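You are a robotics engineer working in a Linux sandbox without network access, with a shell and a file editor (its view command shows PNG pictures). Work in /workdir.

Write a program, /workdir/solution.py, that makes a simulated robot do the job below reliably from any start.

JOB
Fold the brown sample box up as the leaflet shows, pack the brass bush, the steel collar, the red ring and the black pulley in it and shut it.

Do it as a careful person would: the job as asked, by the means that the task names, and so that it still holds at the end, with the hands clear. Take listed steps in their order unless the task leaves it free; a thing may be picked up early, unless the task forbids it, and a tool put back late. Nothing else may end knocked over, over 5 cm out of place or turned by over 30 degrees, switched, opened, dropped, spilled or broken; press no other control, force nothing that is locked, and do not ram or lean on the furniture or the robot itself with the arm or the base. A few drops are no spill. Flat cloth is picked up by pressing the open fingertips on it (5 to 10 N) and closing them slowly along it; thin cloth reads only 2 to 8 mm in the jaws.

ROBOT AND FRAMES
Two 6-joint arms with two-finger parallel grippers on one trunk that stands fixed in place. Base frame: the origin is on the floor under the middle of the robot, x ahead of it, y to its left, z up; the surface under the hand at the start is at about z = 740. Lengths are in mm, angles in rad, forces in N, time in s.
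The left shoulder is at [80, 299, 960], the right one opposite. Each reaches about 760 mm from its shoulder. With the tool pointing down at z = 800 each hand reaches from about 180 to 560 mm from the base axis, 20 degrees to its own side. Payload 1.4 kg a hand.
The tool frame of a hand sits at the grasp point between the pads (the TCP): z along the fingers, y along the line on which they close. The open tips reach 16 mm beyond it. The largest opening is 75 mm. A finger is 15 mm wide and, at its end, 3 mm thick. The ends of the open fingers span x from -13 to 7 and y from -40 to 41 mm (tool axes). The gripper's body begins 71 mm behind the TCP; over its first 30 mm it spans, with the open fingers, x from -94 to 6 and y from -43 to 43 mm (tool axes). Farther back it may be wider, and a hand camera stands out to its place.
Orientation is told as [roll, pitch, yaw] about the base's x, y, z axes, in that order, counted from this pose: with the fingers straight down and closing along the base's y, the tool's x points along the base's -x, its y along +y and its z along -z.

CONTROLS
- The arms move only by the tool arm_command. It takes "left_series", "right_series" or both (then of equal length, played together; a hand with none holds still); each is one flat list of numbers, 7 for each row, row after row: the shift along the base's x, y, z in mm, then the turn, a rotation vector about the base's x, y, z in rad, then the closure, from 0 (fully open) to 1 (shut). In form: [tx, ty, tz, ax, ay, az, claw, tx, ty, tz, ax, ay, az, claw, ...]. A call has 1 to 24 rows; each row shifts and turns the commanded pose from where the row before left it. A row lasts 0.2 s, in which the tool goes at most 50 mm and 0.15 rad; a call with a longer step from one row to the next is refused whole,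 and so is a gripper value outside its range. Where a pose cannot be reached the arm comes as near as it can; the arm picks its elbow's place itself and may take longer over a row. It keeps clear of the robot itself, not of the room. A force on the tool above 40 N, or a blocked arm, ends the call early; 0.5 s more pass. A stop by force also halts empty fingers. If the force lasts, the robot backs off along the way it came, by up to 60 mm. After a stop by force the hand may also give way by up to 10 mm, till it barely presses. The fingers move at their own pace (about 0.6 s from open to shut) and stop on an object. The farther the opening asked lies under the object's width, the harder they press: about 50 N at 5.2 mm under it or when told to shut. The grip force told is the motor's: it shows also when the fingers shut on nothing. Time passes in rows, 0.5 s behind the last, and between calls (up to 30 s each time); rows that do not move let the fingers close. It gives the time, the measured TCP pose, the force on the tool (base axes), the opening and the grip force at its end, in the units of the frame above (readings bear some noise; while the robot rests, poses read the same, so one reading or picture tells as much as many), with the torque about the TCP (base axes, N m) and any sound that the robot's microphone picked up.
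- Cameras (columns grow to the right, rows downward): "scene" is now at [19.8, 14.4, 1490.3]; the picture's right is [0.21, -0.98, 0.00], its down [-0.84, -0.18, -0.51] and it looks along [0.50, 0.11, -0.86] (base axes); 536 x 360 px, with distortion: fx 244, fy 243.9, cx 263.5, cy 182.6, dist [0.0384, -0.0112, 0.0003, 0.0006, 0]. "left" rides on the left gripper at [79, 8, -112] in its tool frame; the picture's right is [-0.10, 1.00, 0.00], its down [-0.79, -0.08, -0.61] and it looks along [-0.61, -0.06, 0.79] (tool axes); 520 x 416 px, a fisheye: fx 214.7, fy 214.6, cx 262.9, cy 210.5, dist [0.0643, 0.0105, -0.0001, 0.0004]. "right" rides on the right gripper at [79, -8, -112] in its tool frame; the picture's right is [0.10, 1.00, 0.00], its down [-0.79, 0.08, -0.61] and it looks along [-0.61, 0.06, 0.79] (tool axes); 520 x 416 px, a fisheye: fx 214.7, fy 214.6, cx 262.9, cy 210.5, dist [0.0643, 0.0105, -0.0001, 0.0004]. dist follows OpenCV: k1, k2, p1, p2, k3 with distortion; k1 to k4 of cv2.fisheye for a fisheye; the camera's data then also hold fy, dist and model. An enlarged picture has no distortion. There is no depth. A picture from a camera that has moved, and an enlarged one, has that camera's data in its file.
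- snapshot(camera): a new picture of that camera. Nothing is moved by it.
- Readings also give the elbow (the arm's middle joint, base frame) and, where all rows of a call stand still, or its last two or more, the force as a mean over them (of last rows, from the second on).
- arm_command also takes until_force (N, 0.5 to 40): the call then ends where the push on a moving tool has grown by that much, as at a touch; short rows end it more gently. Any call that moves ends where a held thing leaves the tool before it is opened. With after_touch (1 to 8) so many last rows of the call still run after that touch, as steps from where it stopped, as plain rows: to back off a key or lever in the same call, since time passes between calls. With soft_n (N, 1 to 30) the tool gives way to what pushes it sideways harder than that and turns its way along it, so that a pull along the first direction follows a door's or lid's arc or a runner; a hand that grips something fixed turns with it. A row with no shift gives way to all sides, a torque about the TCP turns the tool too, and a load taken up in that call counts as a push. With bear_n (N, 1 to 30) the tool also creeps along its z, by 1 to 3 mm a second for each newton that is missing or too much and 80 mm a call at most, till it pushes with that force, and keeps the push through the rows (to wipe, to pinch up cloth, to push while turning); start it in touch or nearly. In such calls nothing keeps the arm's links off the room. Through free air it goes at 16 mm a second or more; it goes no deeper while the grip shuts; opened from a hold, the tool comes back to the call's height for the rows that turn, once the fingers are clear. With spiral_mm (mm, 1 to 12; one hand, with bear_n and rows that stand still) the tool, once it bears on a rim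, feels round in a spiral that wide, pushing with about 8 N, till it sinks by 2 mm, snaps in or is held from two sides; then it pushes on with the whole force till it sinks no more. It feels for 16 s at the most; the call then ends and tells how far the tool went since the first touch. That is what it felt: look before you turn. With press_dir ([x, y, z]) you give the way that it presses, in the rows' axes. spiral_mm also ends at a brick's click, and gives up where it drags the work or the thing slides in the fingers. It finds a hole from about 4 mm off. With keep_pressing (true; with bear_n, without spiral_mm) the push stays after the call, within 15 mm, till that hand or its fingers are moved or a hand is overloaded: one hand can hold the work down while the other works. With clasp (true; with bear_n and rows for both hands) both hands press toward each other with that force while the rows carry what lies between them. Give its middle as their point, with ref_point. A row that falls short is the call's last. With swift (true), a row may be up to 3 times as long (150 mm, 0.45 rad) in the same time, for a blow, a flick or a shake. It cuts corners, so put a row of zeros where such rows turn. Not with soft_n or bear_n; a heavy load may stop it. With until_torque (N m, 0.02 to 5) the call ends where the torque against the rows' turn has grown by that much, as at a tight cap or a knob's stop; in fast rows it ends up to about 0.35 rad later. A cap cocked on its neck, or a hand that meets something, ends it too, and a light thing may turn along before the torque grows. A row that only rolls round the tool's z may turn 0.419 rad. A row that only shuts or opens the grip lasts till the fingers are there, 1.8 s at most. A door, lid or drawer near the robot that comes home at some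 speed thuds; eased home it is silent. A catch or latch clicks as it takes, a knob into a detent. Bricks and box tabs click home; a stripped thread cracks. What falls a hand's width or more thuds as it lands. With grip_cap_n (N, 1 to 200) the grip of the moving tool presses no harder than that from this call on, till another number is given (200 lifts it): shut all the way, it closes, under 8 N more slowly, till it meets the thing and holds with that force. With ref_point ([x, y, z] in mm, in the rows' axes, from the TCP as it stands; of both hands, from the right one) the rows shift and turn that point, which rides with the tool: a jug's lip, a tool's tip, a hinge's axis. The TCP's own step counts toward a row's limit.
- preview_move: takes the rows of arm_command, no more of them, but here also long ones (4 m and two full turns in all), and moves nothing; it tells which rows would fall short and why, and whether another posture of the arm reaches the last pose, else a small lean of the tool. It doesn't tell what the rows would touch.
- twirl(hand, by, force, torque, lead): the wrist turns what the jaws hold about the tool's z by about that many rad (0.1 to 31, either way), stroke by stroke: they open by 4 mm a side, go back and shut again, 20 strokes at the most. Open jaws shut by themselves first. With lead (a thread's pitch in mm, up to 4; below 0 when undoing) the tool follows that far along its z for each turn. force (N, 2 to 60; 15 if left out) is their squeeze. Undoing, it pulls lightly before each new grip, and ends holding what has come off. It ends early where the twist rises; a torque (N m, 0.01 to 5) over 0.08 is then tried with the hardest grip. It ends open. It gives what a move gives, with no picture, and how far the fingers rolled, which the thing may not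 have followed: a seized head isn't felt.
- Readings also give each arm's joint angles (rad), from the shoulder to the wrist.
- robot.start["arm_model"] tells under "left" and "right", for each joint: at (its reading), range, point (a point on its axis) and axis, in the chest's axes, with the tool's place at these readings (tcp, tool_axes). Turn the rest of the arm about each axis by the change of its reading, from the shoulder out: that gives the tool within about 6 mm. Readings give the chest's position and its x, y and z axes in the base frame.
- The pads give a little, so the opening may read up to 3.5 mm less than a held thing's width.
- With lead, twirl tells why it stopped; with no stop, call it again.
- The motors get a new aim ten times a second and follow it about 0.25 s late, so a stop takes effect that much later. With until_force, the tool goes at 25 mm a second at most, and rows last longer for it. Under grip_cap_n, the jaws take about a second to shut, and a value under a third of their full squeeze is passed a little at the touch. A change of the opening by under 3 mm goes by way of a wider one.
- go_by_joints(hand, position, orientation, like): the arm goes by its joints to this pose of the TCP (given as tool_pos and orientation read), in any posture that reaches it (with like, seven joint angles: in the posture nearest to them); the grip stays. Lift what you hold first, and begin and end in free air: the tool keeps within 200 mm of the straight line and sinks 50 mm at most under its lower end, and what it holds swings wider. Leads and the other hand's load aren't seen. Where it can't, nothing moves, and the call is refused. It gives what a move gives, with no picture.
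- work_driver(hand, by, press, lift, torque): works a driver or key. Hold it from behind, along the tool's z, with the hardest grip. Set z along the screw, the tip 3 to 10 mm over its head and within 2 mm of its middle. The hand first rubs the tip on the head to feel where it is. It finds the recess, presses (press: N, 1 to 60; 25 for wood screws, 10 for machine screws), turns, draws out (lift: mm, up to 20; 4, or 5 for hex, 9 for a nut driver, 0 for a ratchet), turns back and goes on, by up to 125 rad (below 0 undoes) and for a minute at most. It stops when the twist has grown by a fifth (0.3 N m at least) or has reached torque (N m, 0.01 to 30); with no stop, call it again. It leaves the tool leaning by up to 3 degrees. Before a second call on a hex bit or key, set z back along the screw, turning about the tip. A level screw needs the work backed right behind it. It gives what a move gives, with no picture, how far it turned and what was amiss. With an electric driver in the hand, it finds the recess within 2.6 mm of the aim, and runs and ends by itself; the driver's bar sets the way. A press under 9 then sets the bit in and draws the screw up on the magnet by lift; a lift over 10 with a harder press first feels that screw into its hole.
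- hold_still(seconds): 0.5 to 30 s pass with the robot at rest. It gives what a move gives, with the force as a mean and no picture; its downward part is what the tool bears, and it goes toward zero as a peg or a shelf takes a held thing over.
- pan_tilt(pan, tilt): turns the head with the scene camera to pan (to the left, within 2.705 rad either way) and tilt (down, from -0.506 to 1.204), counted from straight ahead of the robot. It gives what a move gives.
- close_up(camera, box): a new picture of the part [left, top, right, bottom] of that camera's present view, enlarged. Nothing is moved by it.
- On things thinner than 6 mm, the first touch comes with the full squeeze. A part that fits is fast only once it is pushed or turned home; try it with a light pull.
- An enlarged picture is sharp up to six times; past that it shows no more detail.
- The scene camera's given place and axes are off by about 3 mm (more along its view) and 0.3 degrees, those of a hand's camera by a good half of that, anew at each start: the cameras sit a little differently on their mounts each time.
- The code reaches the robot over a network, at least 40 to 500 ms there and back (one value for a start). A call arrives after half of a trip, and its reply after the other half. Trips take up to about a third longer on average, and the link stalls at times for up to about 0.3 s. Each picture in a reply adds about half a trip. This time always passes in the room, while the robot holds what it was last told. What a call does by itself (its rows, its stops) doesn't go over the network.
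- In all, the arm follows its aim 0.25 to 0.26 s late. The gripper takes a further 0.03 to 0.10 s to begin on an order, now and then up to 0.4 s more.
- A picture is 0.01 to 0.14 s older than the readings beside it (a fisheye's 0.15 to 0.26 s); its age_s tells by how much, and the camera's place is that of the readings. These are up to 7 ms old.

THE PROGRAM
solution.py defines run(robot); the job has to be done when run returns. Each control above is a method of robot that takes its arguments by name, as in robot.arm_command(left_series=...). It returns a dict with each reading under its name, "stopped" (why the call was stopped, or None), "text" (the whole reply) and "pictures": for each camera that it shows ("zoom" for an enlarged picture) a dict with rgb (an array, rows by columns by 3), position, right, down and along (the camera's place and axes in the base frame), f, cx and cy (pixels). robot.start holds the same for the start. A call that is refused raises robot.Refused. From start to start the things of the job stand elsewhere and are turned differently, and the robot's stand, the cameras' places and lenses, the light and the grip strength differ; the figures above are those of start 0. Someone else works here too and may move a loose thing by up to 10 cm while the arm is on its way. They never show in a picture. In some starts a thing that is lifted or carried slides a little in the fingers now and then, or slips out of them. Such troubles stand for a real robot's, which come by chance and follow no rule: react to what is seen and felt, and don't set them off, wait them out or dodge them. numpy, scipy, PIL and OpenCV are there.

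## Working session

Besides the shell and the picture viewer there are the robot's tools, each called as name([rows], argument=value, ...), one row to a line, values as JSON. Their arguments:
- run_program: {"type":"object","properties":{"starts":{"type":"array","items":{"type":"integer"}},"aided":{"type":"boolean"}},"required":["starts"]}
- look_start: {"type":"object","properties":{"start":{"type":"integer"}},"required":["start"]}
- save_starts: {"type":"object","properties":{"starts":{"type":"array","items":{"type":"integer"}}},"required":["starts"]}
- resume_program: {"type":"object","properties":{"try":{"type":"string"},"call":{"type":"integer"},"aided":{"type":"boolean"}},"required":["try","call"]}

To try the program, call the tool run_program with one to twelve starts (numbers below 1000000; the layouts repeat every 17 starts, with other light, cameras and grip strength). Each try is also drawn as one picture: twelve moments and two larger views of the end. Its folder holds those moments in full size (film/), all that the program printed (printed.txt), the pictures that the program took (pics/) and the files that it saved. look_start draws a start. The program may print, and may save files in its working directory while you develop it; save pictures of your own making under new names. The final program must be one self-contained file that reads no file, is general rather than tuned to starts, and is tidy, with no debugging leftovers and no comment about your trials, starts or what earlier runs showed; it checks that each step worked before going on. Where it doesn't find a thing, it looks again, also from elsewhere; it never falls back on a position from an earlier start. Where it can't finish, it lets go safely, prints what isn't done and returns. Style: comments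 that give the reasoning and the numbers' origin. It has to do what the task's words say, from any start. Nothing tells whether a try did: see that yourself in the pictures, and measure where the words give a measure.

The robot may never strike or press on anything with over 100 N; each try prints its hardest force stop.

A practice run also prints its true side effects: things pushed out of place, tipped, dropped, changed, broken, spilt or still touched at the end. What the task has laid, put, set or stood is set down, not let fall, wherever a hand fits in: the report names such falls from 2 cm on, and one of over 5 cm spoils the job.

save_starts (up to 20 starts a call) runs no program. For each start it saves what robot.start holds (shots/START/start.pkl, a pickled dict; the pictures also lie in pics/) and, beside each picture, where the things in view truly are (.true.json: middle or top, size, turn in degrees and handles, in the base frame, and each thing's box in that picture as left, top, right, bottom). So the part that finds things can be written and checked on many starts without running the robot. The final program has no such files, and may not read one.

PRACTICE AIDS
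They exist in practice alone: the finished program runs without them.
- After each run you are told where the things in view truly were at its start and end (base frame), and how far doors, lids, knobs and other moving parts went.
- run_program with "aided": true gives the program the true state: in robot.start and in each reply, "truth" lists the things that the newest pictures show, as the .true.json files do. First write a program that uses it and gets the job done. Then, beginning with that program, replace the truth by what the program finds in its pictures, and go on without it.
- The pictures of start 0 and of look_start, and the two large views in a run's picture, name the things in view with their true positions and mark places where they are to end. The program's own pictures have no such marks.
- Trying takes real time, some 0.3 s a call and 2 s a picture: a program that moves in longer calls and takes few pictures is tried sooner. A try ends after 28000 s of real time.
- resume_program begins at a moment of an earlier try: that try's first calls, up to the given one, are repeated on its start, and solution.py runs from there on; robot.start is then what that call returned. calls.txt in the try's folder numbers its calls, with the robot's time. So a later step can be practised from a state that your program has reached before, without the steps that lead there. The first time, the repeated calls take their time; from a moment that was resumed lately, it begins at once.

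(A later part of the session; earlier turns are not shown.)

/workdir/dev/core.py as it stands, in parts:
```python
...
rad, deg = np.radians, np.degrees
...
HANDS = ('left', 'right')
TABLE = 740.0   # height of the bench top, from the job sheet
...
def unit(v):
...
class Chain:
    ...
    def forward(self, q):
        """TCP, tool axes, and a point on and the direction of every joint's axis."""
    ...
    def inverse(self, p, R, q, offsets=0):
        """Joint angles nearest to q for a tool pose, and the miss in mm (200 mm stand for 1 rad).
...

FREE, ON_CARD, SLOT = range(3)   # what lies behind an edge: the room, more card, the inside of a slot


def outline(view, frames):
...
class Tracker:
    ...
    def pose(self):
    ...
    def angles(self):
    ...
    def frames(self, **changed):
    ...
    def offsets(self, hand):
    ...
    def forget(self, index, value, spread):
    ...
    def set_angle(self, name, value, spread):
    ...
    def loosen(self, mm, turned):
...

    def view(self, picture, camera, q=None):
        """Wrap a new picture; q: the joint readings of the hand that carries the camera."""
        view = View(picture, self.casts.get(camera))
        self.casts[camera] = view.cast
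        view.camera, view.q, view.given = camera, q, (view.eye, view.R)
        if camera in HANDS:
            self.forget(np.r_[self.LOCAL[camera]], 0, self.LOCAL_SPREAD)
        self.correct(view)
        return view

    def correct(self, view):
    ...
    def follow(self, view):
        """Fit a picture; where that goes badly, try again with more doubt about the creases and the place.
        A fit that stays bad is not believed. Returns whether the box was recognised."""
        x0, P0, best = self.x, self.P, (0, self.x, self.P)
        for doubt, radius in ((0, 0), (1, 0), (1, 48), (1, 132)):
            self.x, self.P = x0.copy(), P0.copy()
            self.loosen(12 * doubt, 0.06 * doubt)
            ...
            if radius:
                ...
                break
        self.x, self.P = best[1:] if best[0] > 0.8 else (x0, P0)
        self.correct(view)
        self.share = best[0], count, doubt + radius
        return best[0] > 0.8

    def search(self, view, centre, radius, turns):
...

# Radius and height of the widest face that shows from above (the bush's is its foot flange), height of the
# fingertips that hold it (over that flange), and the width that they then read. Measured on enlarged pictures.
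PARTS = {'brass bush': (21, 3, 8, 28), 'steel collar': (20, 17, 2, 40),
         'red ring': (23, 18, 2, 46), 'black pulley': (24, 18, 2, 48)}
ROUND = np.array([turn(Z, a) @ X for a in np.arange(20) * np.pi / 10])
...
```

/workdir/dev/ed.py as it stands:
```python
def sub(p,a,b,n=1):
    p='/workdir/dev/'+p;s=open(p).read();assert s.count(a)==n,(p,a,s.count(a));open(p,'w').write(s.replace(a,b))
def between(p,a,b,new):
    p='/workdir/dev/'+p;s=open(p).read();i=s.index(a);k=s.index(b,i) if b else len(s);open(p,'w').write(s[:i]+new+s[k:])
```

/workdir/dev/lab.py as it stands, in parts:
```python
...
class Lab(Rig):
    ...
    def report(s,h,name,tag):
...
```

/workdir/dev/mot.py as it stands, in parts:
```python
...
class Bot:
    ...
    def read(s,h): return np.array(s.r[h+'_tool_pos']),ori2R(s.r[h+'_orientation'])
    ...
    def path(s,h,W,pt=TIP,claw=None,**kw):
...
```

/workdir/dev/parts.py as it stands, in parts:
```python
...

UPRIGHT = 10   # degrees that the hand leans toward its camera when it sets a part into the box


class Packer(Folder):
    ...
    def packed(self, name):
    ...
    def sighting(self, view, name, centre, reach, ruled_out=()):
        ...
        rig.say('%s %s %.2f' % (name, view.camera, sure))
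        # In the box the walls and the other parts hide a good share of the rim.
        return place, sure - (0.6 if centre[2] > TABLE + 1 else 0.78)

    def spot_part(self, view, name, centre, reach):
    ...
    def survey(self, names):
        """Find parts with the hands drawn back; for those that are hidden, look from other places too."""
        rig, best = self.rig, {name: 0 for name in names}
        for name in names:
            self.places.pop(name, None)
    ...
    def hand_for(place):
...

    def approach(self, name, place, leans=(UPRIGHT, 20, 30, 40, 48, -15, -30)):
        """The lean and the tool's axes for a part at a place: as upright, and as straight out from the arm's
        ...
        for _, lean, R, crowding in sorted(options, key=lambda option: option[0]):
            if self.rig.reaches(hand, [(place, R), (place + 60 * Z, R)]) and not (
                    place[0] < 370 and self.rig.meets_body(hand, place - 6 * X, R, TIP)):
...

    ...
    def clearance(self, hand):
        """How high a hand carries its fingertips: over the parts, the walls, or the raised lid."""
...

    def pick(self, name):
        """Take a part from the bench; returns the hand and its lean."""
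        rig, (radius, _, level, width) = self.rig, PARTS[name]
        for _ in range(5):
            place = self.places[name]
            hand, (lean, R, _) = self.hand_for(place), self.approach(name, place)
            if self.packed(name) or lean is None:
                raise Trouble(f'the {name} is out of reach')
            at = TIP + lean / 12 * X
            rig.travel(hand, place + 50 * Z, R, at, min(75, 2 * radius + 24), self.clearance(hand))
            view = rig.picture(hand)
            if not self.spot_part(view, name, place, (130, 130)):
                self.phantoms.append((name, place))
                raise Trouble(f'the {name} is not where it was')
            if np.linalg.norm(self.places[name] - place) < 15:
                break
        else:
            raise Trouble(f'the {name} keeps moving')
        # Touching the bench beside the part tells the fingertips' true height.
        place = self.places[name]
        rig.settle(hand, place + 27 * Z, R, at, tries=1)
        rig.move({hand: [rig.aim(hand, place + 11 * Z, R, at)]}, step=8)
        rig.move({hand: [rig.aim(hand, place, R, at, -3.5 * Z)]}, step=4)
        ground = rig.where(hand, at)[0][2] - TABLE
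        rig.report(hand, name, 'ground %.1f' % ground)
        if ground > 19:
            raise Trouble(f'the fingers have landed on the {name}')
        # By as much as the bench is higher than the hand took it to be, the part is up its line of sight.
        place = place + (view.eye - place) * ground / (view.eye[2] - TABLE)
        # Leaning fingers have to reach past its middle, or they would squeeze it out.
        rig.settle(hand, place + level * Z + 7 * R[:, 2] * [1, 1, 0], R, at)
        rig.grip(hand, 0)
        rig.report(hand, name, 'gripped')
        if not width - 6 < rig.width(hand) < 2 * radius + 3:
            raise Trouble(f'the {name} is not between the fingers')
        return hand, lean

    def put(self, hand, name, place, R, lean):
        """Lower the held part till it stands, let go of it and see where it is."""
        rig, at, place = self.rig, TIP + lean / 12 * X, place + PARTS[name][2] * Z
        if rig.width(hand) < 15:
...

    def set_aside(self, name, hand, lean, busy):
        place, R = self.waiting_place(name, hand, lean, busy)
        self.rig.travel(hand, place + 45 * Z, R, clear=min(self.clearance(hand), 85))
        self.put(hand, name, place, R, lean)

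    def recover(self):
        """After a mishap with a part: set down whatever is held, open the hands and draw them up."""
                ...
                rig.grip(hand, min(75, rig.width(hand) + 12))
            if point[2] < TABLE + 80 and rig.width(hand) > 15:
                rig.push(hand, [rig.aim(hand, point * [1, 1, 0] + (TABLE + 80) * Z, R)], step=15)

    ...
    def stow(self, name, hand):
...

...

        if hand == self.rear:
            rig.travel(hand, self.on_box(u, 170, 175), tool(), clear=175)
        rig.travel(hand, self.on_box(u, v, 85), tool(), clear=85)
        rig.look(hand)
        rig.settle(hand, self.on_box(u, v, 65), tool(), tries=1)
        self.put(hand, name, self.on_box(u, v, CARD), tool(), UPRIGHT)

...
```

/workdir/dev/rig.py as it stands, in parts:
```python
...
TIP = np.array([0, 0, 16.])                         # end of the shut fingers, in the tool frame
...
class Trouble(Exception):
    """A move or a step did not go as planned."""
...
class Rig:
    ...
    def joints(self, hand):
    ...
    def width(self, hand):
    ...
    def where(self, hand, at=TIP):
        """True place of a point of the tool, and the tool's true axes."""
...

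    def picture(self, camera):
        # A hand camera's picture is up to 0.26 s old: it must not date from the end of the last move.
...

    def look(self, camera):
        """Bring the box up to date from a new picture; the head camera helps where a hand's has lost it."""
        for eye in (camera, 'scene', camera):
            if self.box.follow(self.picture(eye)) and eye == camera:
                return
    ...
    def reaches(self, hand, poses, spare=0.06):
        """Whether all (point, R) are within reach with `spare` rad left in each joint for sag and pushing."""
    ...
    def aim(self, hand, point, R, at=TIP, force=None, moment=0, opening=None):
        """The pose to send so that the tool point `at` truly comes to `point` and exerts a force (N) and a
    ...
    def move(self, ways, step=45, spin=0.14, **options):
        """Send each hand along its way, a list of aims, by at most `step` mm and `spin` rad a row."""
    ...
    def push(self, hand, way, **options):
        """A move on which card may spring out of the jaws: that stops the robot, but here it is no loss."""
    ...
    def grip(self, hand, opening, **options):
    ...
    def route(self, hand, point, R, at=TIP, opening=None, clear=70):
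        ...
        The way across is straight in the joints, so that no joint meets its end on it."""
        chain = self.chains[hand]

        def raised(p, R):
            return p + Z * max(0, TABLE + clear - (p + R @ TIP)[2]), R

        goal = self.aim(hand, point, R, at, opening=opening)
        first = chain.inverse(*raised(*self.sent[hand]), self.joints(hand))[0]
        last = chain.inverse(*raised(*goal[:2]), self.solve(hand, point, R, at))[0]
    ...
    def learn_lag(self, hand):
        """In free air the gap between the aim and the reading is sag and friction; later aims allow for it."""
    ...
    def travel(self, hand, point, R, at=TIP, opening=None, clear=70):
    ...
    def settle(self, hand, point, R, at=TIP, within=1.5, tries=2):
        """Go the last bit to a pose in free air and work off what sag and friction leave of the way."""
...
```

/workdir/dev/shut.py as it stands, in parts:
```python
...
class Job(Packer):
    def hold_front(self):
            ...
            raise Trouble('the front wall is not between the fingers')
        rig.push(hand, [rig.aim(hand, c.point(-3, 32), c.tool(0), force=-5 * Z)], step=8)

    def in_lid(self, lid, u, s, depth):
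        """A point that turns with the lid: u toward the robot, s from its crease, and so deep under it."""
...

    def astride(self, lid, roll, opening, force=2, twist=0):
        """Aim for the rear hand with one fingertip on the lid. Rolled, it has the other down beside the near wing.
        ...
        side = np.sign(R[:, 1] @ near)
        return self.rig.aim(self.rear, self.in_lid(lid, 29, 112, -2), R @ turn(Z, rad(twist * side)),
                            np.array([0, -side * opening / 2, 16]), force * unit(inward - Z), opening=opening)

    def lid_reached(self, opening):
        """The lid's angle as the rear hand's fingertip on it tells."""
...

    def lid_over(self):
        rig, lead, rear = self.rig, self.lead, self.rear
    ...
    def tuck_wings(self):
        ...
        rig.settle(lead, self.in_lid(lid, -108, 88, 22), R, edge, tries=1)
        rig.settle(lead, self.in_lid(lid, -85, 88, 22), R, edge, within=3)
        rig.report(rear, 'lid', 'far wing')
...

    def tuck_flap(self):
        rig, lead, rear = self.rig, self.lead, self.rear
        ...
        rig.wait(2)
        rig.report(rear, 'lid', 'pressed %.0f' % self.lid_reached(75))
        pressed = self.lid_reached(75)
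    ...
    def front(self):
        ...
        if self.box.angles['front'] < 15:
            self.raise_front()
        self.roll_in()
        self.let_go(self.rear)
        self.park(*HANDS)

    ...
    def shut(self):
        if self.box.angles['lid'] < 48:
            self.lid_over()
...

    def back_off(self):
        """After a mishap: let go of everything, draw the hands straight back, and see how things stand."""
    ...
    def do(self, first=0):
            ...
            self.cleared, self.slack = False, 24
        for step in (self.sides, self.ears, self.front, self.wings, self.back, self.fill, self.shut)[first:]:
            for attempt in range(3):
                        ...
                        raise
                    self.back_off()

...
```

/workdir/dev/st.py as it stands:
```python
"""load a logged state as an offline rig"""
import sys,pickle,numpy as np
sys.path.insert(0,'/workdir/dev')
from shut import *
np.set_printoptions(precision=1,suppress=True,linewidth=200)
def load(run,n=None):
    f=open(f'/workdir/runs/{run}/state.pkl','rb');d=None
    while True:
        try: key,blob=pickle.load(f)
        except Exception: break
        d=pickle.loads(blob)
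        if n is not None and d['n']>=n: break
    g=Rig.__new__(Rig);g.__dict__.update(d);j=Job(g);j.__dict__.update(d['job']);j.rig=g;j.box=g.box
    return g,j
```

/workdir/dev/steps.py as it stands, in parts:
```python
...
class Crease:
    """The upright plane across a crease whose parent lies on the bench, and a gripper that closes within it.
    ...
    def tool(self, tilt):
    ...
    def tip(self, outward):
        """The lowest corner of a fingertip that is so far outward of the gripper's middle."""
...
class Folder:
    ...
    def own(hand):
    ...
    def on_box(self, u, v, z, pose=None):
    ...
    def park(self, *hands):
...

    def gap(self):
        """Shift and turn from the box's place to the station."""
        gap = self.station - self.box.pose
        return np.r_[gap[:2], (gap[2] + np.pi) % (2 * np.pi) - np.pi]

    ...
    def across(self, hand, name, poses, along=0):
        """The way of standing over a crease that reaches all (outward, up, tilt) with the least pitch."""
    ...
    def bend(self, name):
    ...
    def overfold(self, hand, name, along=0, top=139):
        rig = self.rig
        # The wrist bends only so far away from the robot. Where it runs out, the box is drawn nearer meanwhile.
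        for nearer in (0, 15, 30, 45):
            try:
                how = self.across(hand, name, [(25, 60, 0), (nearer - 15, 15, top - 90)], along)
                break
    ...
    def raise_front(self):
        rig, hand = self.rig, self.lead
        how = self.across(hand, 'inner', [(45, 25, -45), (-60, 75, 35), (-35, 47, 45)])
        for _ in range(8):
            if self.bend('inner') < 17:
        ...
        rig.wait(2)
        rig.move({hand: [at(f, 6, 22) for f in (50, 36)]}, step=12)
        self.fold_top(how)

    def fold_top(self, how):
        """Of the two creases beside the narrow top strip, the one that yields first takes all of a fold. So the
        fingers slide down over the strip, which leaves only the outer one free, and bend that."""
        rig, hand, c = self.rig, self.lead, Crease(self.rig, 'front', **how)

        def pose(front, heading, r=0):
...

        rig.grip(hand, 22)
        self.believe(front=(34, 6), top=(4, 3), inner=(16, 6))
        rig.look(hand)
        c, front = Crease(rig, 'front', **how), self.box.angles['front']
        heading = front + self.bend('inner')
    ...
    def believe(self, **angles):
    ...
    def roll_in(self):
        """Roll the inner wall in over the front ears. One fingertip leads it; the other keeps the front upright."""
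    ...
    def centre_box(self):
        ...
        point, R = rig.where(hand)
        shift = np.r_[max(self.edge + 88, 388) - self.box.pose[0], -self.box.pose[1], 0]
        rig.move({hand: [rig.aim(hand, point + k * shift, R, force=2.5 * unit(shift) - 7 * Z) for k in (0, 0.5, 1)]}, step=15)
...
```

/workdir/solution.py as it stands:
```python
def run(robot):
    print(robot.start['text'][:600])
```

resume_program(try="085_start117", call=30)

```text
start 117: the program ran to its end; ended at 50 s after 0 calls; force stops 0; side effects: sample pulley was dropped, not set down; black pulley was let fall 16 cm into its place; picture: runs/088_start117/film.png
truly, at the start (base frame, mm): brown sample box middle [485.0, 173.0, 741.0], turned -175.0 degrees; brass bush middle [681.0, 447.0, 750.0], turned -39.0 degrees; brown sample box inside top [485.0, 171.0, 743.0], turned -175.0 degrees; steel collar middle [643.0, -302.0, 748.0], turned -54.0 degrees; red ring middle [458.0, -229.0, 749.0], turned -38.0 degrees; black pulley middle [592.0, 480.0, 749.0], turned 89.0 degrees; brown sample box right lid wing middle [399.0, -35.0, 741.0], turned to 0.0 degrees (shut 90.0, open 0.0); brown sample box right back ear middle [379.0, 62.0, 741.0], turned to 0.0 degrees (shut 90.0, open 0.0); brown sample box right front ear middle [361.0, 264.0, 741.0], turned to -0.0 degrees (shut 90.0, open 0.0); brown sample box right side middle [370.0, 162.0, 741.0], turned to 0.0 degrees (shut 90.0, open 0.0); brown sample box lid middle [503.0, -23.0, 741.0], turned to 0.0 degrees (shut 90.0, open 0.0); brown sample box front wall middle [476.0, 273.0, 741.0], turned to -0.0 degrees (shut 90.0, open 0.0); brown sample box wall top middle [473.0, 300.0, 741.0],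 turned to -0.0 degrees (shut 90.0, open 0.0); brown sample box inner wall middle [471.0, 327.0, 741.0], turned to 0.0 degrees (shut 90.0, open 0.0); brown sample box lid flap middle [511.0, -113.0, 741.0], turned to 0.0 degrees (shut 90.0, open 0.0); brown sample box back wall middle [494.0, 72.0, 741.0], turned to -0.0 degrees (shut 90.0, open 0.0)
truly, at the end (base frame, mm): brown sample box middle [485.0, 173.0, 741.0], turned -175.0 degrees; brass bush middle [681.0, 447.0, 750.0], turned -39.0 degrees; brown sample box inside top [485.0, 171.0, 743.0], turned -175.0 degrees; steel collar middle [643.0, -302.0, 748.0], turned -54.0 degrees; red ring middle [381.0, -339.0, 749.0], turned -66.0 degrees; black pulley middle [347.0, 319.0, 749.0], turned 75.0 degrees; brown sample box right front ear middle [361.0, 264.0, 741.0], turned to -0.0 degrees (shut 90.0, open 0.0); brown sample box right side middle [370.0, 162.0, 741.0], turned to 0.0 degrees (shut 90.0, open 0.0); brown sample box wall top middle [473.0, 300.0, 741.0], turned to 0.0 degrees (shut 90.0, open 0.0); brown sample box inner wall middle [471.0, 327.0, 741.0], turned to 0.0 degrees (shut 90.0, open 0.0); brown sample box front wall middle [476.0, 273.0, 741.0], turned to -0.0 degrees (shut 90.0, open 0.0); brown sample box right back ear middle [379.0, 62.0, 741.0], turned to 0.0 degrees (shut 90.0, open 0.0); brown sample box lid flap middle [511.0, -113.0, 741.0], turned to 0.0 degrees (shut 90.0, open 0.0); brown sample box left front ear middle [591.0, 285.0, 741.0], turned to -0.0 degrees (shut 90.0, open 0.0); brown sample box right lid wing middle [399.0, -35.0, 741.0], turned to 0.0 degrees (shut 90.0, open 0.0); brown sample box back wall middle [494.0, 72.0, 741.0], turned to -0.0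 degrees (shut 90.0, open 0.0)
truly, parts that move: brown sample box right lid wing turns from 90 (shut) to 0 (open) degrees: 0 at the start, 0 to 0 on the way, 0 at the end; brown sample box right back ear turns from 90 (shut) to 0 (open) degrees: 0 at the start, 0 to 0 on the way, 0 at the end; brown sample box right front ear turns from 90 (shut) to 0 (open) degrees: -0 at the start, -0 to -0 on the way, -0 at the end; brown sample box right side turns from 90 (shut) to 0 (open) degrees: 0 at the start, 0 to 0 on the way, 0 at the end; brown sample box lid turns from 90 (shut) to 0 (open) degrees: 0 at the start, 0 to 0 on the way, 0 at the end; brown sample box front wall turns from 90 (shut) to 0 (open) degrees: -0 at the start, -0 to -0 on the way, -0 at the end; brown sample box wall top turns from 90 (shut) to 0 (open) degrees: -0 at the start, -0 to -0 on the way, 0 at the end; brown sample box inner wall turns from 90 (shut) to 0 (open) degrees: 0 at the start, 0 to 0 on the way, 0 at the end
t: 49.7
left_tool_pos: [329.6, 295.3, 923.6]
left_orientation: [0.021, -0.654, -0.042]
left_force: [0.3, 0.5, 0.8]
left_mean force: [0.83, 0.55, 0.8]
left_moment: [-0.01, -0.01, -0.01]
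left_grip_width: 75.0
left_grip_force: 0.0
left_joint angles: [0.026, -0.415, 0.0, 2.468, 0.433, 1.583, -0.012]
left_elbow: [-26.0, 302.0, 1202.2]
right_tool_pos: [331.5, -296.9, 934.3]
right_orientation: [-0.045, -0.717, 0.091]
right_force: [-0.1, -0.3, 0.0]
right_mean force: [-0.26, -0.22, -0.24]
right_moment: [0.04, 0.0, 0.01]
right_grip_width: 74.7
right_grip_force: 0.1
right_joint angles: [0.019, -0.475, 0.
```

```bash
cd /workdir/dev; cp parts.py parts_085.bak; cp shut.py shut_085.bak; python3 - <<'E'
from ed import *
sub('core.py','''    def view(self, picture, camera, q=None):''','''    def feel(self, hand, slopes, error):
        """Take in a touch that finds a hand `error` mm off along a direction with these slopes in its joints."""
        row = np.zeros(len(self.x))
        row[self.LASTING[hand]] = row[self.LOCAL[hand]] = slopes
        gain = self.P @ row / (row @ self.P @ row + 1.5 ** 2)
        self.x, self.P = self.x + gain * error, self.P - np.outer(gain, row @ self.P)

    def view(self, picture, camera, q=None):''')
sub('core.py','''# Radius and height of the widest face that shows from above (the bush's is its foot flange), height of the
# fingertips that hold it (over that flange), and the width that they then read. Measured on enlarged pictures.
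PARTS = {'brass bush': (21, 3, 8, 28), 'steel collar': (20, 17, 2, 40),
         'red ring': (23, 18, 2, 46), 'black pulley': (24, 18, 2, 48)}''','''# Radius and height of the widest face that shows from above (the bush's is its foot flange), height of the
# fingertips that hold it (on that flange), and its width there. Measured on enlarged pictures.
PARTS = {'brass bush': (21, 3, 3, 28), 'steel collar': (20, 17, 0, 40),
         'red ring': (23, 18, 0, 46), 'black pulley': (24, 18, 0, 48)}''')
sub('rig.py','''    def picture(self, camera):''','''    def touched(self, hand, at):
        """A point of the tool stands on the bench; under a light load it reads 1.5 mm too deep."""
        point = self.where(hand, at)[0]
        points, axes = self.chains[hand].forward(self.joints(hand) + self.box.offsets(hand))[2:]
        self.box.feel(hand, np.cross(axes, point - points)[:, 2], TABLE - 1.5 - point[2])

    def picture(self, camera):''')
sub('rig.py','''        chain = self.chains[hand]

        def raised(p, R):
            return p + Z * max(0, TABLE + clear - (p + R @ TIP)[2]), R
''','''        chain, now = self.chains[hand], self.joints(hand)
        level = TABLE + clear + (chain.forward(now + self.lag[hand])[0] - self.where(hand, 0 * Z)[0])[2]

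        def raised(p, R):
            return p + Z * max(0, level - (p + R @ TIP)[2]), R
''')
sub('rig.py',"first = chain.inverse(*raised(*self.sent[hand]), self.joints(hand))[0]","first = chain.inverse(*raised(*self.sent[hand]), now)[0]")
sub('parts.py','''        # In the box the walls and the other parts hide a good share of the rim.
        return place, sure - (0.6 if centre[2] > TABLE + 1 else 0.78)''','''        # A part in plain view scores 0.9 or more; the room's own shapes come up to 0.75.
        return place, sure - 0.78''')
sub('parts.py','''        rig, best = self.rig, {name: 0 for name in names}
''','''        rig, best = self.rig, {name: 0 for name in PARTS if name in names or name not in self.places}
        names = list(best)
''')
sub('parts.py',"leans=(UPRIGHT, 20, 30, 40, 48, -15, -30)","leans=(UPRIGHT, 20, 30, 40, 48, 52, -15, -30)")
sub('parts.py','''            if self.rig.reaches(hand, [(place, R), (place + 60 * Z, R)]) and not (''','''            # A closer look may put the part farther out; beyond a lean of 52 degrees the camera meets the bench.
            far = place + unit(out * [1, 1, 0]) * min(18, 3 * (52 - lean))
            if self.rig.reaches(hand, [(place, R), (far, R), (far + 60 * Z, R)]) and not (''')
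between('parts.py',"    def pick(self, name):","    def put(",'''    def pick(self, name):
        """Take a part from the bench; returns the hand and its lean."""
        rig, (radius, _, ledge, width) = self.rig, PARTS[name]
        for _ in range(5):
            place = self.places[name]
            hand, (lean, R, _) = self.hand_for(place), self.approach(name, place)
            if self.packed(name) or lean is None:
                raise Trouble(f'the {name} is out of reach')
            at = TIP + lean / 12 * X
            rig.travel(hand, place + 50 * Z, R, at, min(75, 2 * radius + 24), self.clearance(hand))
            if not self.spot_part(rig.picture(hand), name, place, (130, 130)):
                self.phantoms.append((name, place))
                raise Trouble(f'the {name} is not where it was')
            # The flatter the camera looks, the more a wrong height of the hand puts the part off along its view.
            off = self.places[name] - place
            if np.linalg.norm(off) < 15 + 0.7 * max(0, lean - UPRIGHT):
                break
        else:
            raise Trouble(f'the {name} keeps moving')
        # So the open fingers first touch the bench astride the part, and the camera looks again from there.
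        place = place + (off if rig.reaches(hand, [(place + off, R)], 0.02) else off @ R[:, 1] * R[:, 1])
        rig.settle(hand, place + 32 * Z, R, at, tries=1)
        rig.move({hand: [rig.aim(hand, place + 11 * Z, R, at)]}, step=8)
        rig.move({hand: [rig.aim(hand, place, R, at, -3.5 * Z)]}, step=4)
        view, tips = rig.picture(hand), rig.where(hand, at)[0]
        rig.report(hand, name, 'ground %.1f' % (tips[2] - TABLE))
        if not self.spot_part(view, name, place, (45, 45)) or abs((self.places[name] - tips) @ R[:, 1]) > 12:
            raise Trouble(f'the fingers are not astride the {name}')
        rig.touched(hand, at)
        self.box.correct(view)
        self.spot_part(view, name, self.places[name], (45, 45))
        # Leaning fingers have to reach past its middle, or they would squeeze it out. They close in over the
        # flange, if it has one, and then take it as deep as they can.
        place = self.places[name] + 7 * R[:, 2] * [1, 1, 0]
        rig.settle(hand, place + 11 * Z, R, at, within=2.5)
        rig.grip(hand, width + 6)
        rig.move({hand: [rig.aim(hand, place + ledge * Z, R, at, -1.5 * Z)]}, step=4)
        rig.grip(hand, 0)
        rig.report(hand, name, 'gripped %s' % ((rig.where(hand, at)[0] - place) @ np.c_[R[:, 0] * [1, 1, 0], R[:, 1], Z]))
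        if not width - 4 < rig.width(hand) < width + 2:
            raise Trouble(f'the {name} is not between the fingers')
        return hand, lean

''')
sub('parts.py','''        self.rig.travel(hand, place + 45 * Z, R, clear=min(self.clearance(hand), 85))''','''        self.rig.travel(hand, place + 36 * Z, R, clear=LOW if self.box.angles['front'] < 80 else 85)''')
sub('parts.py','''UPRIGHT = 10   # degrees that the hand leans toward its camera when it sets a part into the box
''','''UPRIGHT = 10   # degrees that the hand leans toward its camera when it sets a part into the box
LOW = 38       # mm over the bench at which a carried part clears the others, and would not fall far
''')
sub('parts.py','''            if point[2] < TABLE + 80 and rig.width(hand) > 15:
                rig.push(hand, [rig.aim(hand, point * [1, 1, 0] + (TABLE + 80) * Z, R)], step=15)''','''            point = rig.where(hand)[0]
            if point[2] < TABLE + 60 and rig.width(hand) > 15:
                rig.push(hand, [rig.aim(hand, point - 60 * R[:, 2], R)], step=15)''')
sub('parts.py','''        rig = self.rig
        for _ in range(16):
''','''        rig = self.rig
        if len(self.places) < len(PARTS):
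            self.survey([])
        for _ in range(16):
''')
sub('parts.py','''            rig.travel(hand, self.on_box(u, 170, 175), tool(), clear=175)
''','''            rig.travel(hand, self.on_box(u, 170, 175), tool(), clear=175)
        else:
            rig.travel(hand, self.on_box(u, -165, LOW), tool(), clear=LOW)
''')
E
grep -n "clear=" steps.py parts.py shut.py | cut -c1-160
```

```text
steps.py:74:        self.rig.move({h: self.rig.route(h, 290 * X + 320 * self.own(h) + 900 * Z, DOWN, clear=130) for h in hands})
steps.py:470:        rig.travel(hand, *grasp(start, lean, 45), opening=40, clear=80)
steps.py:503:        rig.travel(hand, self.on_box(0, 108, 70), self.over_floor(0), opening=75, clear=80)
steps.py:549:        rig.travel(hand, c.point(*(corner + [30, -10])), c.tool(-50), opening=0, clear=corner[1] + 60)
parts.py:49:            rig.move({h: rig.route(h, x * X + y * self.own(h) + 920 * Z, leaning(0, lean, 180), opening=75, clear=175)
parts.py:78:        rig.travel(hand, self.on_box(0, 0, 75) - 45 * side, leaning(-90 * side[1], 15, 90 * side[1]), opening=75, clear=130)
parts.py:211:        self.rig.travel(hand, place + 36 * Z, R, clear=LOW if self.box.angles['front'] < 80 else 85)
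parts.py:261:            rig.travel(hand, self.on_box(u, 170, 175), tool(), clear=175)
parts.py:263:            rig.travel(hand, self.on_box(u, -165, LOW), tool(), clear=LOW)
parts.py:264:        rig.travel(hand, self.on_box(u, v, 85), tool(), clear=85)
shut.py:11:        rig.travel(hand, c.point(-3, 80), c.tool(0), opening=30, clear=90)
shut.py:48:        rig.travel(rear, c.point(120, 215), c.tool(-25), opening=0, clear=215)
shut.py:133:        rig.travel(self.lead, f.point(25, 100), f.tool(-50), opening=0, clear=120)
shut.py:138:        rig.travel(self.rear, p - 35 * R[:, 2], R, 0 * Z, 75, clear=190)
```

```bash
cd /workdir/dev; python3 - <<'E'
from ed import *
sub('parts.py','''        else:
            rig.travel(hand, self.on_box(u, -165, LOW), tool(), clear=LOW)''','''        elif (rig.where(hand)[0] - self.on_box(0, -200, 0)) @ self.own(hand) > 0:
            rig.travel(hand, self.on_box(u, -165, LOW), tool(), clear=LOW)''')
# tracker: follow returns share; choose among guesses
sub('core.py','''        A fit that stays bad is not believed. Returns whether the box was recognised."""''','''        A fit that stays bad is not believed. Returns the share of the outline that was met."""''')
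sub('core.py','''        self.x, self.P = best[1:] if best[0] > 0.8 else (x0, P0)
        self.correct(view)
        self.share = best[0], count, doubt + radius
        return best[0] > 0.8
''','''        self.x, self.P = best[1:] if best[0] > RECOGNISED else (x0, P0)
        self.correct(view)
        self.share = best[0], count, doubt + radius
        return best[0]

    def choose(self, views, guesses):
        """Of several guesses at some creases' angles, go on with the one that fits the pictures best."""
        x0, P0, outcomes = self.x, self.P, []
        for guess in guesses:
            self.x, self.P = x0.copy(), P0.copy()
            for name, angle in guess.items():
                self.set_angle(name, angle, 8)
            outcomes.append((sum(self.follow(view) for view in views), self.x, self.P))
        _, self.x, self.P = max(outcomes, key=lambda outcome: outcome[0])
''')
sub('core.py','''FREE, ON_CARD, SLOT = range(3)   # what lies behind an edge: the room, more card, the inside of a slot
''','''FREE, ON_CARD, SLOT = range(3)   # what lies behind an edge: the room, more card, the inside of a slot
RECOGNISED = 0.8                 # a right fit meets over 0.9 of the outline, a wrong one seldom this share
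''')
sub('rig.py',"if self.box.follow(self.picture(eye)) and eye == camera:","if self.box.follow(self.picture(eye)) > RECOGNISED and eye == camera:")
# shut
sub('shut.py','''        rig.push(hand, [rig.aim(hand, c.point(-3, 32), c.tool(0), force=-5 * Z)], step=8)

''','''        gap = self.gap(middle=True)
        if np.hypot(*gap[:2]) > 28 or abs(gap[2]) > 0.13:
            self.box.forget(np.arange(3), self.box.pose + gap, [8, 8, 0.06])
            c = Crease(rig, 'front', -X)
            rig.push(hand, [rig.aim(hand, c.point(-3, 32), c.tool(0), force=2 * unit(gap * [1, 1, 0]))] * 3, step=12, spin=0.06)
            rig.look(self.rear)
            c = Crease(rig, 'front', -X)
        rig.push(hand, [rig.aim(hand, c.point(-3, 32), c.tool(0), force=-5 * Z)], step=8)

''')
sub('steps.py','''    def gap(self):
        """Shift and turn from the box's place to the station."""
        gap = self.station - self.box.pose
''','''    def gap(self, middle=False):
        """Shift and turn from the box's place to the station, or to the middle between the hands."""
        gap = (np.r_[max(self.edge + 88, 388), 0, self.station[2]] if middle else self.station) - self.box.pose
''')
sub('steps.py',"shift = np.r_[max(self.edge + 88, 388) - self.box.pose[0], -self.box.pose[1], 0]","shift = self.gap(middle=True) * [1, 1, 0]")
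sub('shut.py',"def astride(self, lid, roll, opening, force=2, twist=0):","def astride(self, lid, roll, opening, force=2, twist=0, u=29):")
sub('shut.py',"self.in_lid(lid, 29, 112, -2)","self.in_lid(lid, u, 112, -2)")
between('shut.py',"    def lid_reached(self","    def lid_over",'''    def rear_tips(self):
        """The rear hand's inner and outer fingertip: toward the robot, above the lid's crease, and forward of it."""
        R, t = self.box.frames(back=90, lid=0)['lid']
        tips = [(self.rig.where(self.rear, TIP + s * self.rig.width(self.rear) / 2 * Y)[0] - t) @ R for s in (-1, 1)]
        return sorted(((tip - 125 * Y) * [int(self.near + '1'), 1, 1] for tip in tips), key=lambda tip: tip[0])

    def lid_reached(self):
        """The lid's angle as the fingertip on it tells."""
        _, up, forward = self.rear_tips()[0]
        return deg(np.arctan2(forward + 2, up))

''')
between('shut.py',"        rig.settle(lead, self.in_lid(lid, -85, 88, 22)","    def tuck_flap",'''        rig.settle(lead, self.in_lid(lid, -84, 88, 22), R, edge, within=3)
        # The near wing's spring shoves the soft arm aside, so that is sent farther till its fingertip is there.
        u = 29
        for _ in range(3):
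            out = self.rear_tips()[1][0] - 84
            rig.report(rear, 'lid', 'far wing %.1f' % out)
            if out < 1.5:
                break
            u -= min(1.3 * out, 8)
            rig.move({rear: [self.astride(32, 24, 55, u=u)] * 2}, step=4)
        rig.move({lead: [rig.aim(lead, self.in_lid(a, -84, 88, 22), R, edge) for a in (46, 58)],
                  rear: [self.astride(a, 24, 55, u=u) for a in (46, 58)]}, step=6)
        rig.report(rear, 'lid', 'wings in %.0f' % self.lid_reached())
        lid = self.lid_reached()
        rig.move({lead: [rig.aim(lead, self.in_lid(58, -112, s, depth), R, edge) for s, depth in ((88, 22), (180, 15))]
                  + [rig.aim(lead, f.point(25, 100), R)] * 3,
                  rear: [self.astride(min(58, lid), *way) for way in ((21, 67), (15, 75))]}, step=20)
        self.believe(lid=(lid - 3, 5), **{'wing' + k: (89, 2) for k in '+-'})
        rig.learn_lag(lead)
        rig.look(lead)
        # A wing that stands on its side wall stops the lid at about 42 degrees.
        if self.box.angles['lid'] < 49:
            raise Trouble('the wings do not go in')

''')
sub('shut.py',"self.lid_reached(75)","self.lid_reached()",2)
between('shut.py',"    def back_off(self):","    def do(",'''    def back_off(self, guesses=()):
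        """After a mishap: let go of everything, draw the hands straight back, and see how things stand.
        The guesses are states that the creases may have sprung to."""
        rig = self.rig
        self.held_down, self.slack = False, 10
        with suppress(Trouble):
            self.recover()
        for hand in HANDS:
            point, R = rig.where(hand)
            if point[2] < TABLE + 160:
                with suppress(Trouble):
                    rig.push(hand, [rig.aim(hand, point, R)], step=10)
                with suppress(Trouble):
                    rig.push(hand, [(*rig.sent[hand], min(75, rig.width(hand) + 20))], grip_cap_n=200)
                    p, R = rig.sent[hand]
                    rig.push(hand, [(p - 55 * R[:, 2], R, None)], step=12)
        for hand in HANDS:
            with suppress(Trouble):
                self.park(hand)
        self.box.loosen(15, 0.08)
        self.box.choose([rig.picture(camera) for camera in ('scene', *HANDS)], [{}, *guesses])

''')
sub('shut.py','''        for step in (self.sides, self.ears, self.front, self.wings, self.back, self.fill, self.shut)[first:]:''','''        rolls = [dict(front=f, top=t, inner=i) for f, t, i in ((30, 5, 16), (45, 55, 25), (60, 60, 70), (88, 78, 102))]
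        lids = [dict(back=b, lid=l, flap=f) for b, l, f in ((0, 0, 77), (28, 0, 77), (47, 22, 77), (88, 60, 80), (90, 90, 89))]
        steps = ((self.sides, []), (self.ears, []), (self.front, rolls), (self.wings, []), (self.back, lids[:2]),
                 (self.fill, []), (self.shut, lids[1:]))
        for step, guesses in steps[first:]:''')
sub('shut.py',"                    self.back_off()","                    self.back_off(guesses)")
# front: separate stages
sub('steps.py','''        rig.move({hand: [at(f, 6, 22) for f in (50, 36)]}, step=12)
        self.fold_top(how)

    def fold_top(self, how):''','''        rig.move({hand: [at(f, 6, 22) for f in (50, 36)]}, step=12)
        rig.grip(hand, 22)
        self.believe(front=(34, 6), top=(4, 3), inner=(16, 6))

    def over_front(self):
        return self.across(self.lead, 'inner', [(45, 25, -45), (-60, 75, 35), (-35, 47, 45)])

    def fold_top(self):''')
sub('steps.py','''        how = self.across(hand, 'inner', [(45, 25, -45), (-60, 75, 35), (-35, 47, 45)])
        for _ in range(8):''','''        how = self.over_front()
        for _ in range(8):''')
sub('steps.py','''        rig, hand, c = self.rig, self.lead, Crease(self.rig, 'front', **how)
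''','''        rig, hand, how = self.rig, self.lead, self.over_front()
        c = Crease(rig, 'front', **how)
''')
sub('steps.py','''        rig.grip(hand, 22)
        self.believe(front=(34, 6), top=(4, 3), inner=(16, 6))
        rig.look(hand)
        c, front''','''        if np.linalg.norm(rig.where(hand)[0] - c.origin) > 120:
            front = self.box.angles['front']
            rig.travel(hand, *pose(front, front + self.bend('inner'), 70), 22, 110)
        rig.look(hand)
        c, front''')
sub('shut.py','''            self.raise_front()
        self.roll_in()''','''            self.raise_front()
        if self.bend('inner') < 38:
            self.fold_top()
        self.roll_in()''')
sub('shut.py','''        if self.box.angles['lid'] < 48:''','''        if self.box.angles['lid'] < 49:''')
E
grep -n "follow(" *.py | grep -v "^t[0-9]" | cut -c1-140; python3 - <<'E'
import sys;sys.path.insert(0,'/workdir/dev')
from st import *
import time
for run,calls,G in (('085_start113',(621,622,623),[dict(back=b, lid=l, flap=f) for b, l, f in ((28, 0, 77), (47, 22, 77), (88, 60, 80), (90, 90, 89))]),):
    g,j=load(run,calls[0]-1);V=[]
    for n in calls:
        data,c,q,x,P,casts,ta=pickle.load(open(f'/workdir/runs/{run}/view{n:03d}.pkl','rb'));V.append(g.box.view(data,c,q))
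    g.box.loosen(15,.08);t=time.time();g.box.choose(V,[{},*G]);print(time.time()-t,g.box.pose,{k:(round(v),ta.get(k)) for k,v in g.box.angles.items()})
E
grep -nE 'TROUBLE' ../runs/085_start11[26]/log.txt ../runs/085_start122/log.txt | cut -c1-140
```

```text
core.py:395:    def follow(self, view):
core.py:428:            outcomes.append((sum(self.follow(view) for view in views), self.x, self.P))
lab.py:13:def follow(box,view):
lab.py:14:    r=_follow(box,view);s=CUR[0]
parts.py:53:                self.box.follow(view)
parts.py:80:        self.box.follow(view)
rig.py:72:            if self.box.follow(self.picture(eye)) > RECOGNISED and eye == camera:
shut.py:75:        self.box.follow(rig.picture(rear))
steps.py:396:                self.box.follow(rig.picture(hand))
9.001940727233887 [467.1 -94.4   0. ] {'front': (90, 89.5), 'top': (75, 80.4), 'inner': (110, 98.6), 'back': (48, np.float64(47.0566674186176)), 'lid': (20, 21.6), 'flap': (80, 79.2), 'side+': (90, 88.7), 'front ear+': (90, 89.6), 'back ear+': (87, 85.5), 'wing+': (82, 78.7), 'side-': (87, 88.6), 'front ear-': (85, 89.9), 'back ear-': (86, 85.4), 'wing-': (77, 75.2)}
../runs/085_start112/log.txt:181:  !! 358 TROUBLE the tabs do not click into their slots @ front:190 roll_in:392
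../runs/085_start112/log.txt:211:  !! 401 TROUBLE the inner wall does not go down over the ears @ front:190 roll_in:379
../runs/085_start112/log.txt:264:  !! 499 TROUBLE the tabs do not click into their slots @ front:190 roll_in:392
../runs/085_start116/log.txt:172:  !! 362 TROUBLE the tabs do not click into their slots @ front:190 roll_in:392
../runs/085_start116/log.txt:227:  !! 462 TROUBLE the tabs do not click into their slots @ front:190 roll_in:392
../runs/085_start116/log.txt:282:  !! 562 TROUBLE the tabs do not click into their slots @ front:190 roll_in:392
../runs/085_start122/log.txt:174:  !! 374 TROUBLE the tabs do not click into their slots @ front:190 roll_in:392
../runs/085_start122/log.txt:231:  !! 477 TROUBLE the tabs do not click into their slots @ front:190 roll_in:392
../runs/085_start122/log.txt:285:  !! 575 TROUBLE the tabs do not click into their slots @ front:190 roll_in:392
```

```bash
cd /workdir/dev; python3 - <<'E'
import sys;sys.path.insert(0,'/workdir/dev')
from st import *
import glob
G=[dict(front=f, top=t, inner=i) for f, t, i in ((30, 5, 16), (45, 55, 25), (60, 60, 70), (88, 78, 102))]
for run,n0 in (('085_start112',358),('085_start112',401),('085_start116',362),('085_start122',374)):
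    calls=[n for n in (int(f[-7:-4]) for f in sorted(glob.glob(f'/workdir/runs/{run}/view*.pkl'))) if n>n0][:3]
    g,j=load(run,calls[0]-1);V=[]
    for n in calls:
        data,c,q,x,P,casts,ta=pickle.load(open(f'/workdir/runs/{run}/view{n:03d}.pkl','rb'));V.append(g.box.view(data,c,q))
    g.box.loosen(15,.08);g.box.choose(V,[{},*G]);print(calls,g.box.pose,{k:(round(v),ta.get(k)) for k,v in g.box.angles.items() if k[:3] in('fro','top','inn','sid')})
E
cd ..; cp dev/driver.py solution.py; cat solution.py
```

```text
[368, 369, 370] [387.7 132.    3.1] {'front': (52, 51.0), 'top': (74, 34.1), 'inner': (25, 72.2), 'side+': (80, 78.6), 'front ear+': (84, 78.3), 'side-': (81, 79.4), 'front ear-': (89, 78.9)}
[411, 412, 413] [394.1  17.7   3.1] {'front': (49, 51.2), 'top': (65, 34.9), 'inner': (35, 71.9), 'side+': (89, 79.0), 'front ear+': (94, 78.7), 'side-': (85, 79.4), 'front ear-': (90, 79.0)}
[372, 373, 374] [395.3 122.2   3.1] {'front': (50, 51.0), 'top': (48, 33.4), 'inner': (64, 72.7), 'side+': (78, 78.4), 'front ear+': (76, 78.4), 'side-': (80, 87.5), 'front ear-': (77, 78.8)}
[384, 385, 386] [386.1 130.4   3.1] {'front': (52, 51.7), 'top': (61, 34.0), 'inner': (97, 73.7), 'side+': (79, 79.7), 'front ear+': (76, 79.4), 'side-': (80, 87.2), 'front ear-': (77, 79.4)}
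import sys
sys.path.insert(0,'/workdir/dev')
from lab import *
from shut import *
@guarded
def run(g,j):
    j.do()
```

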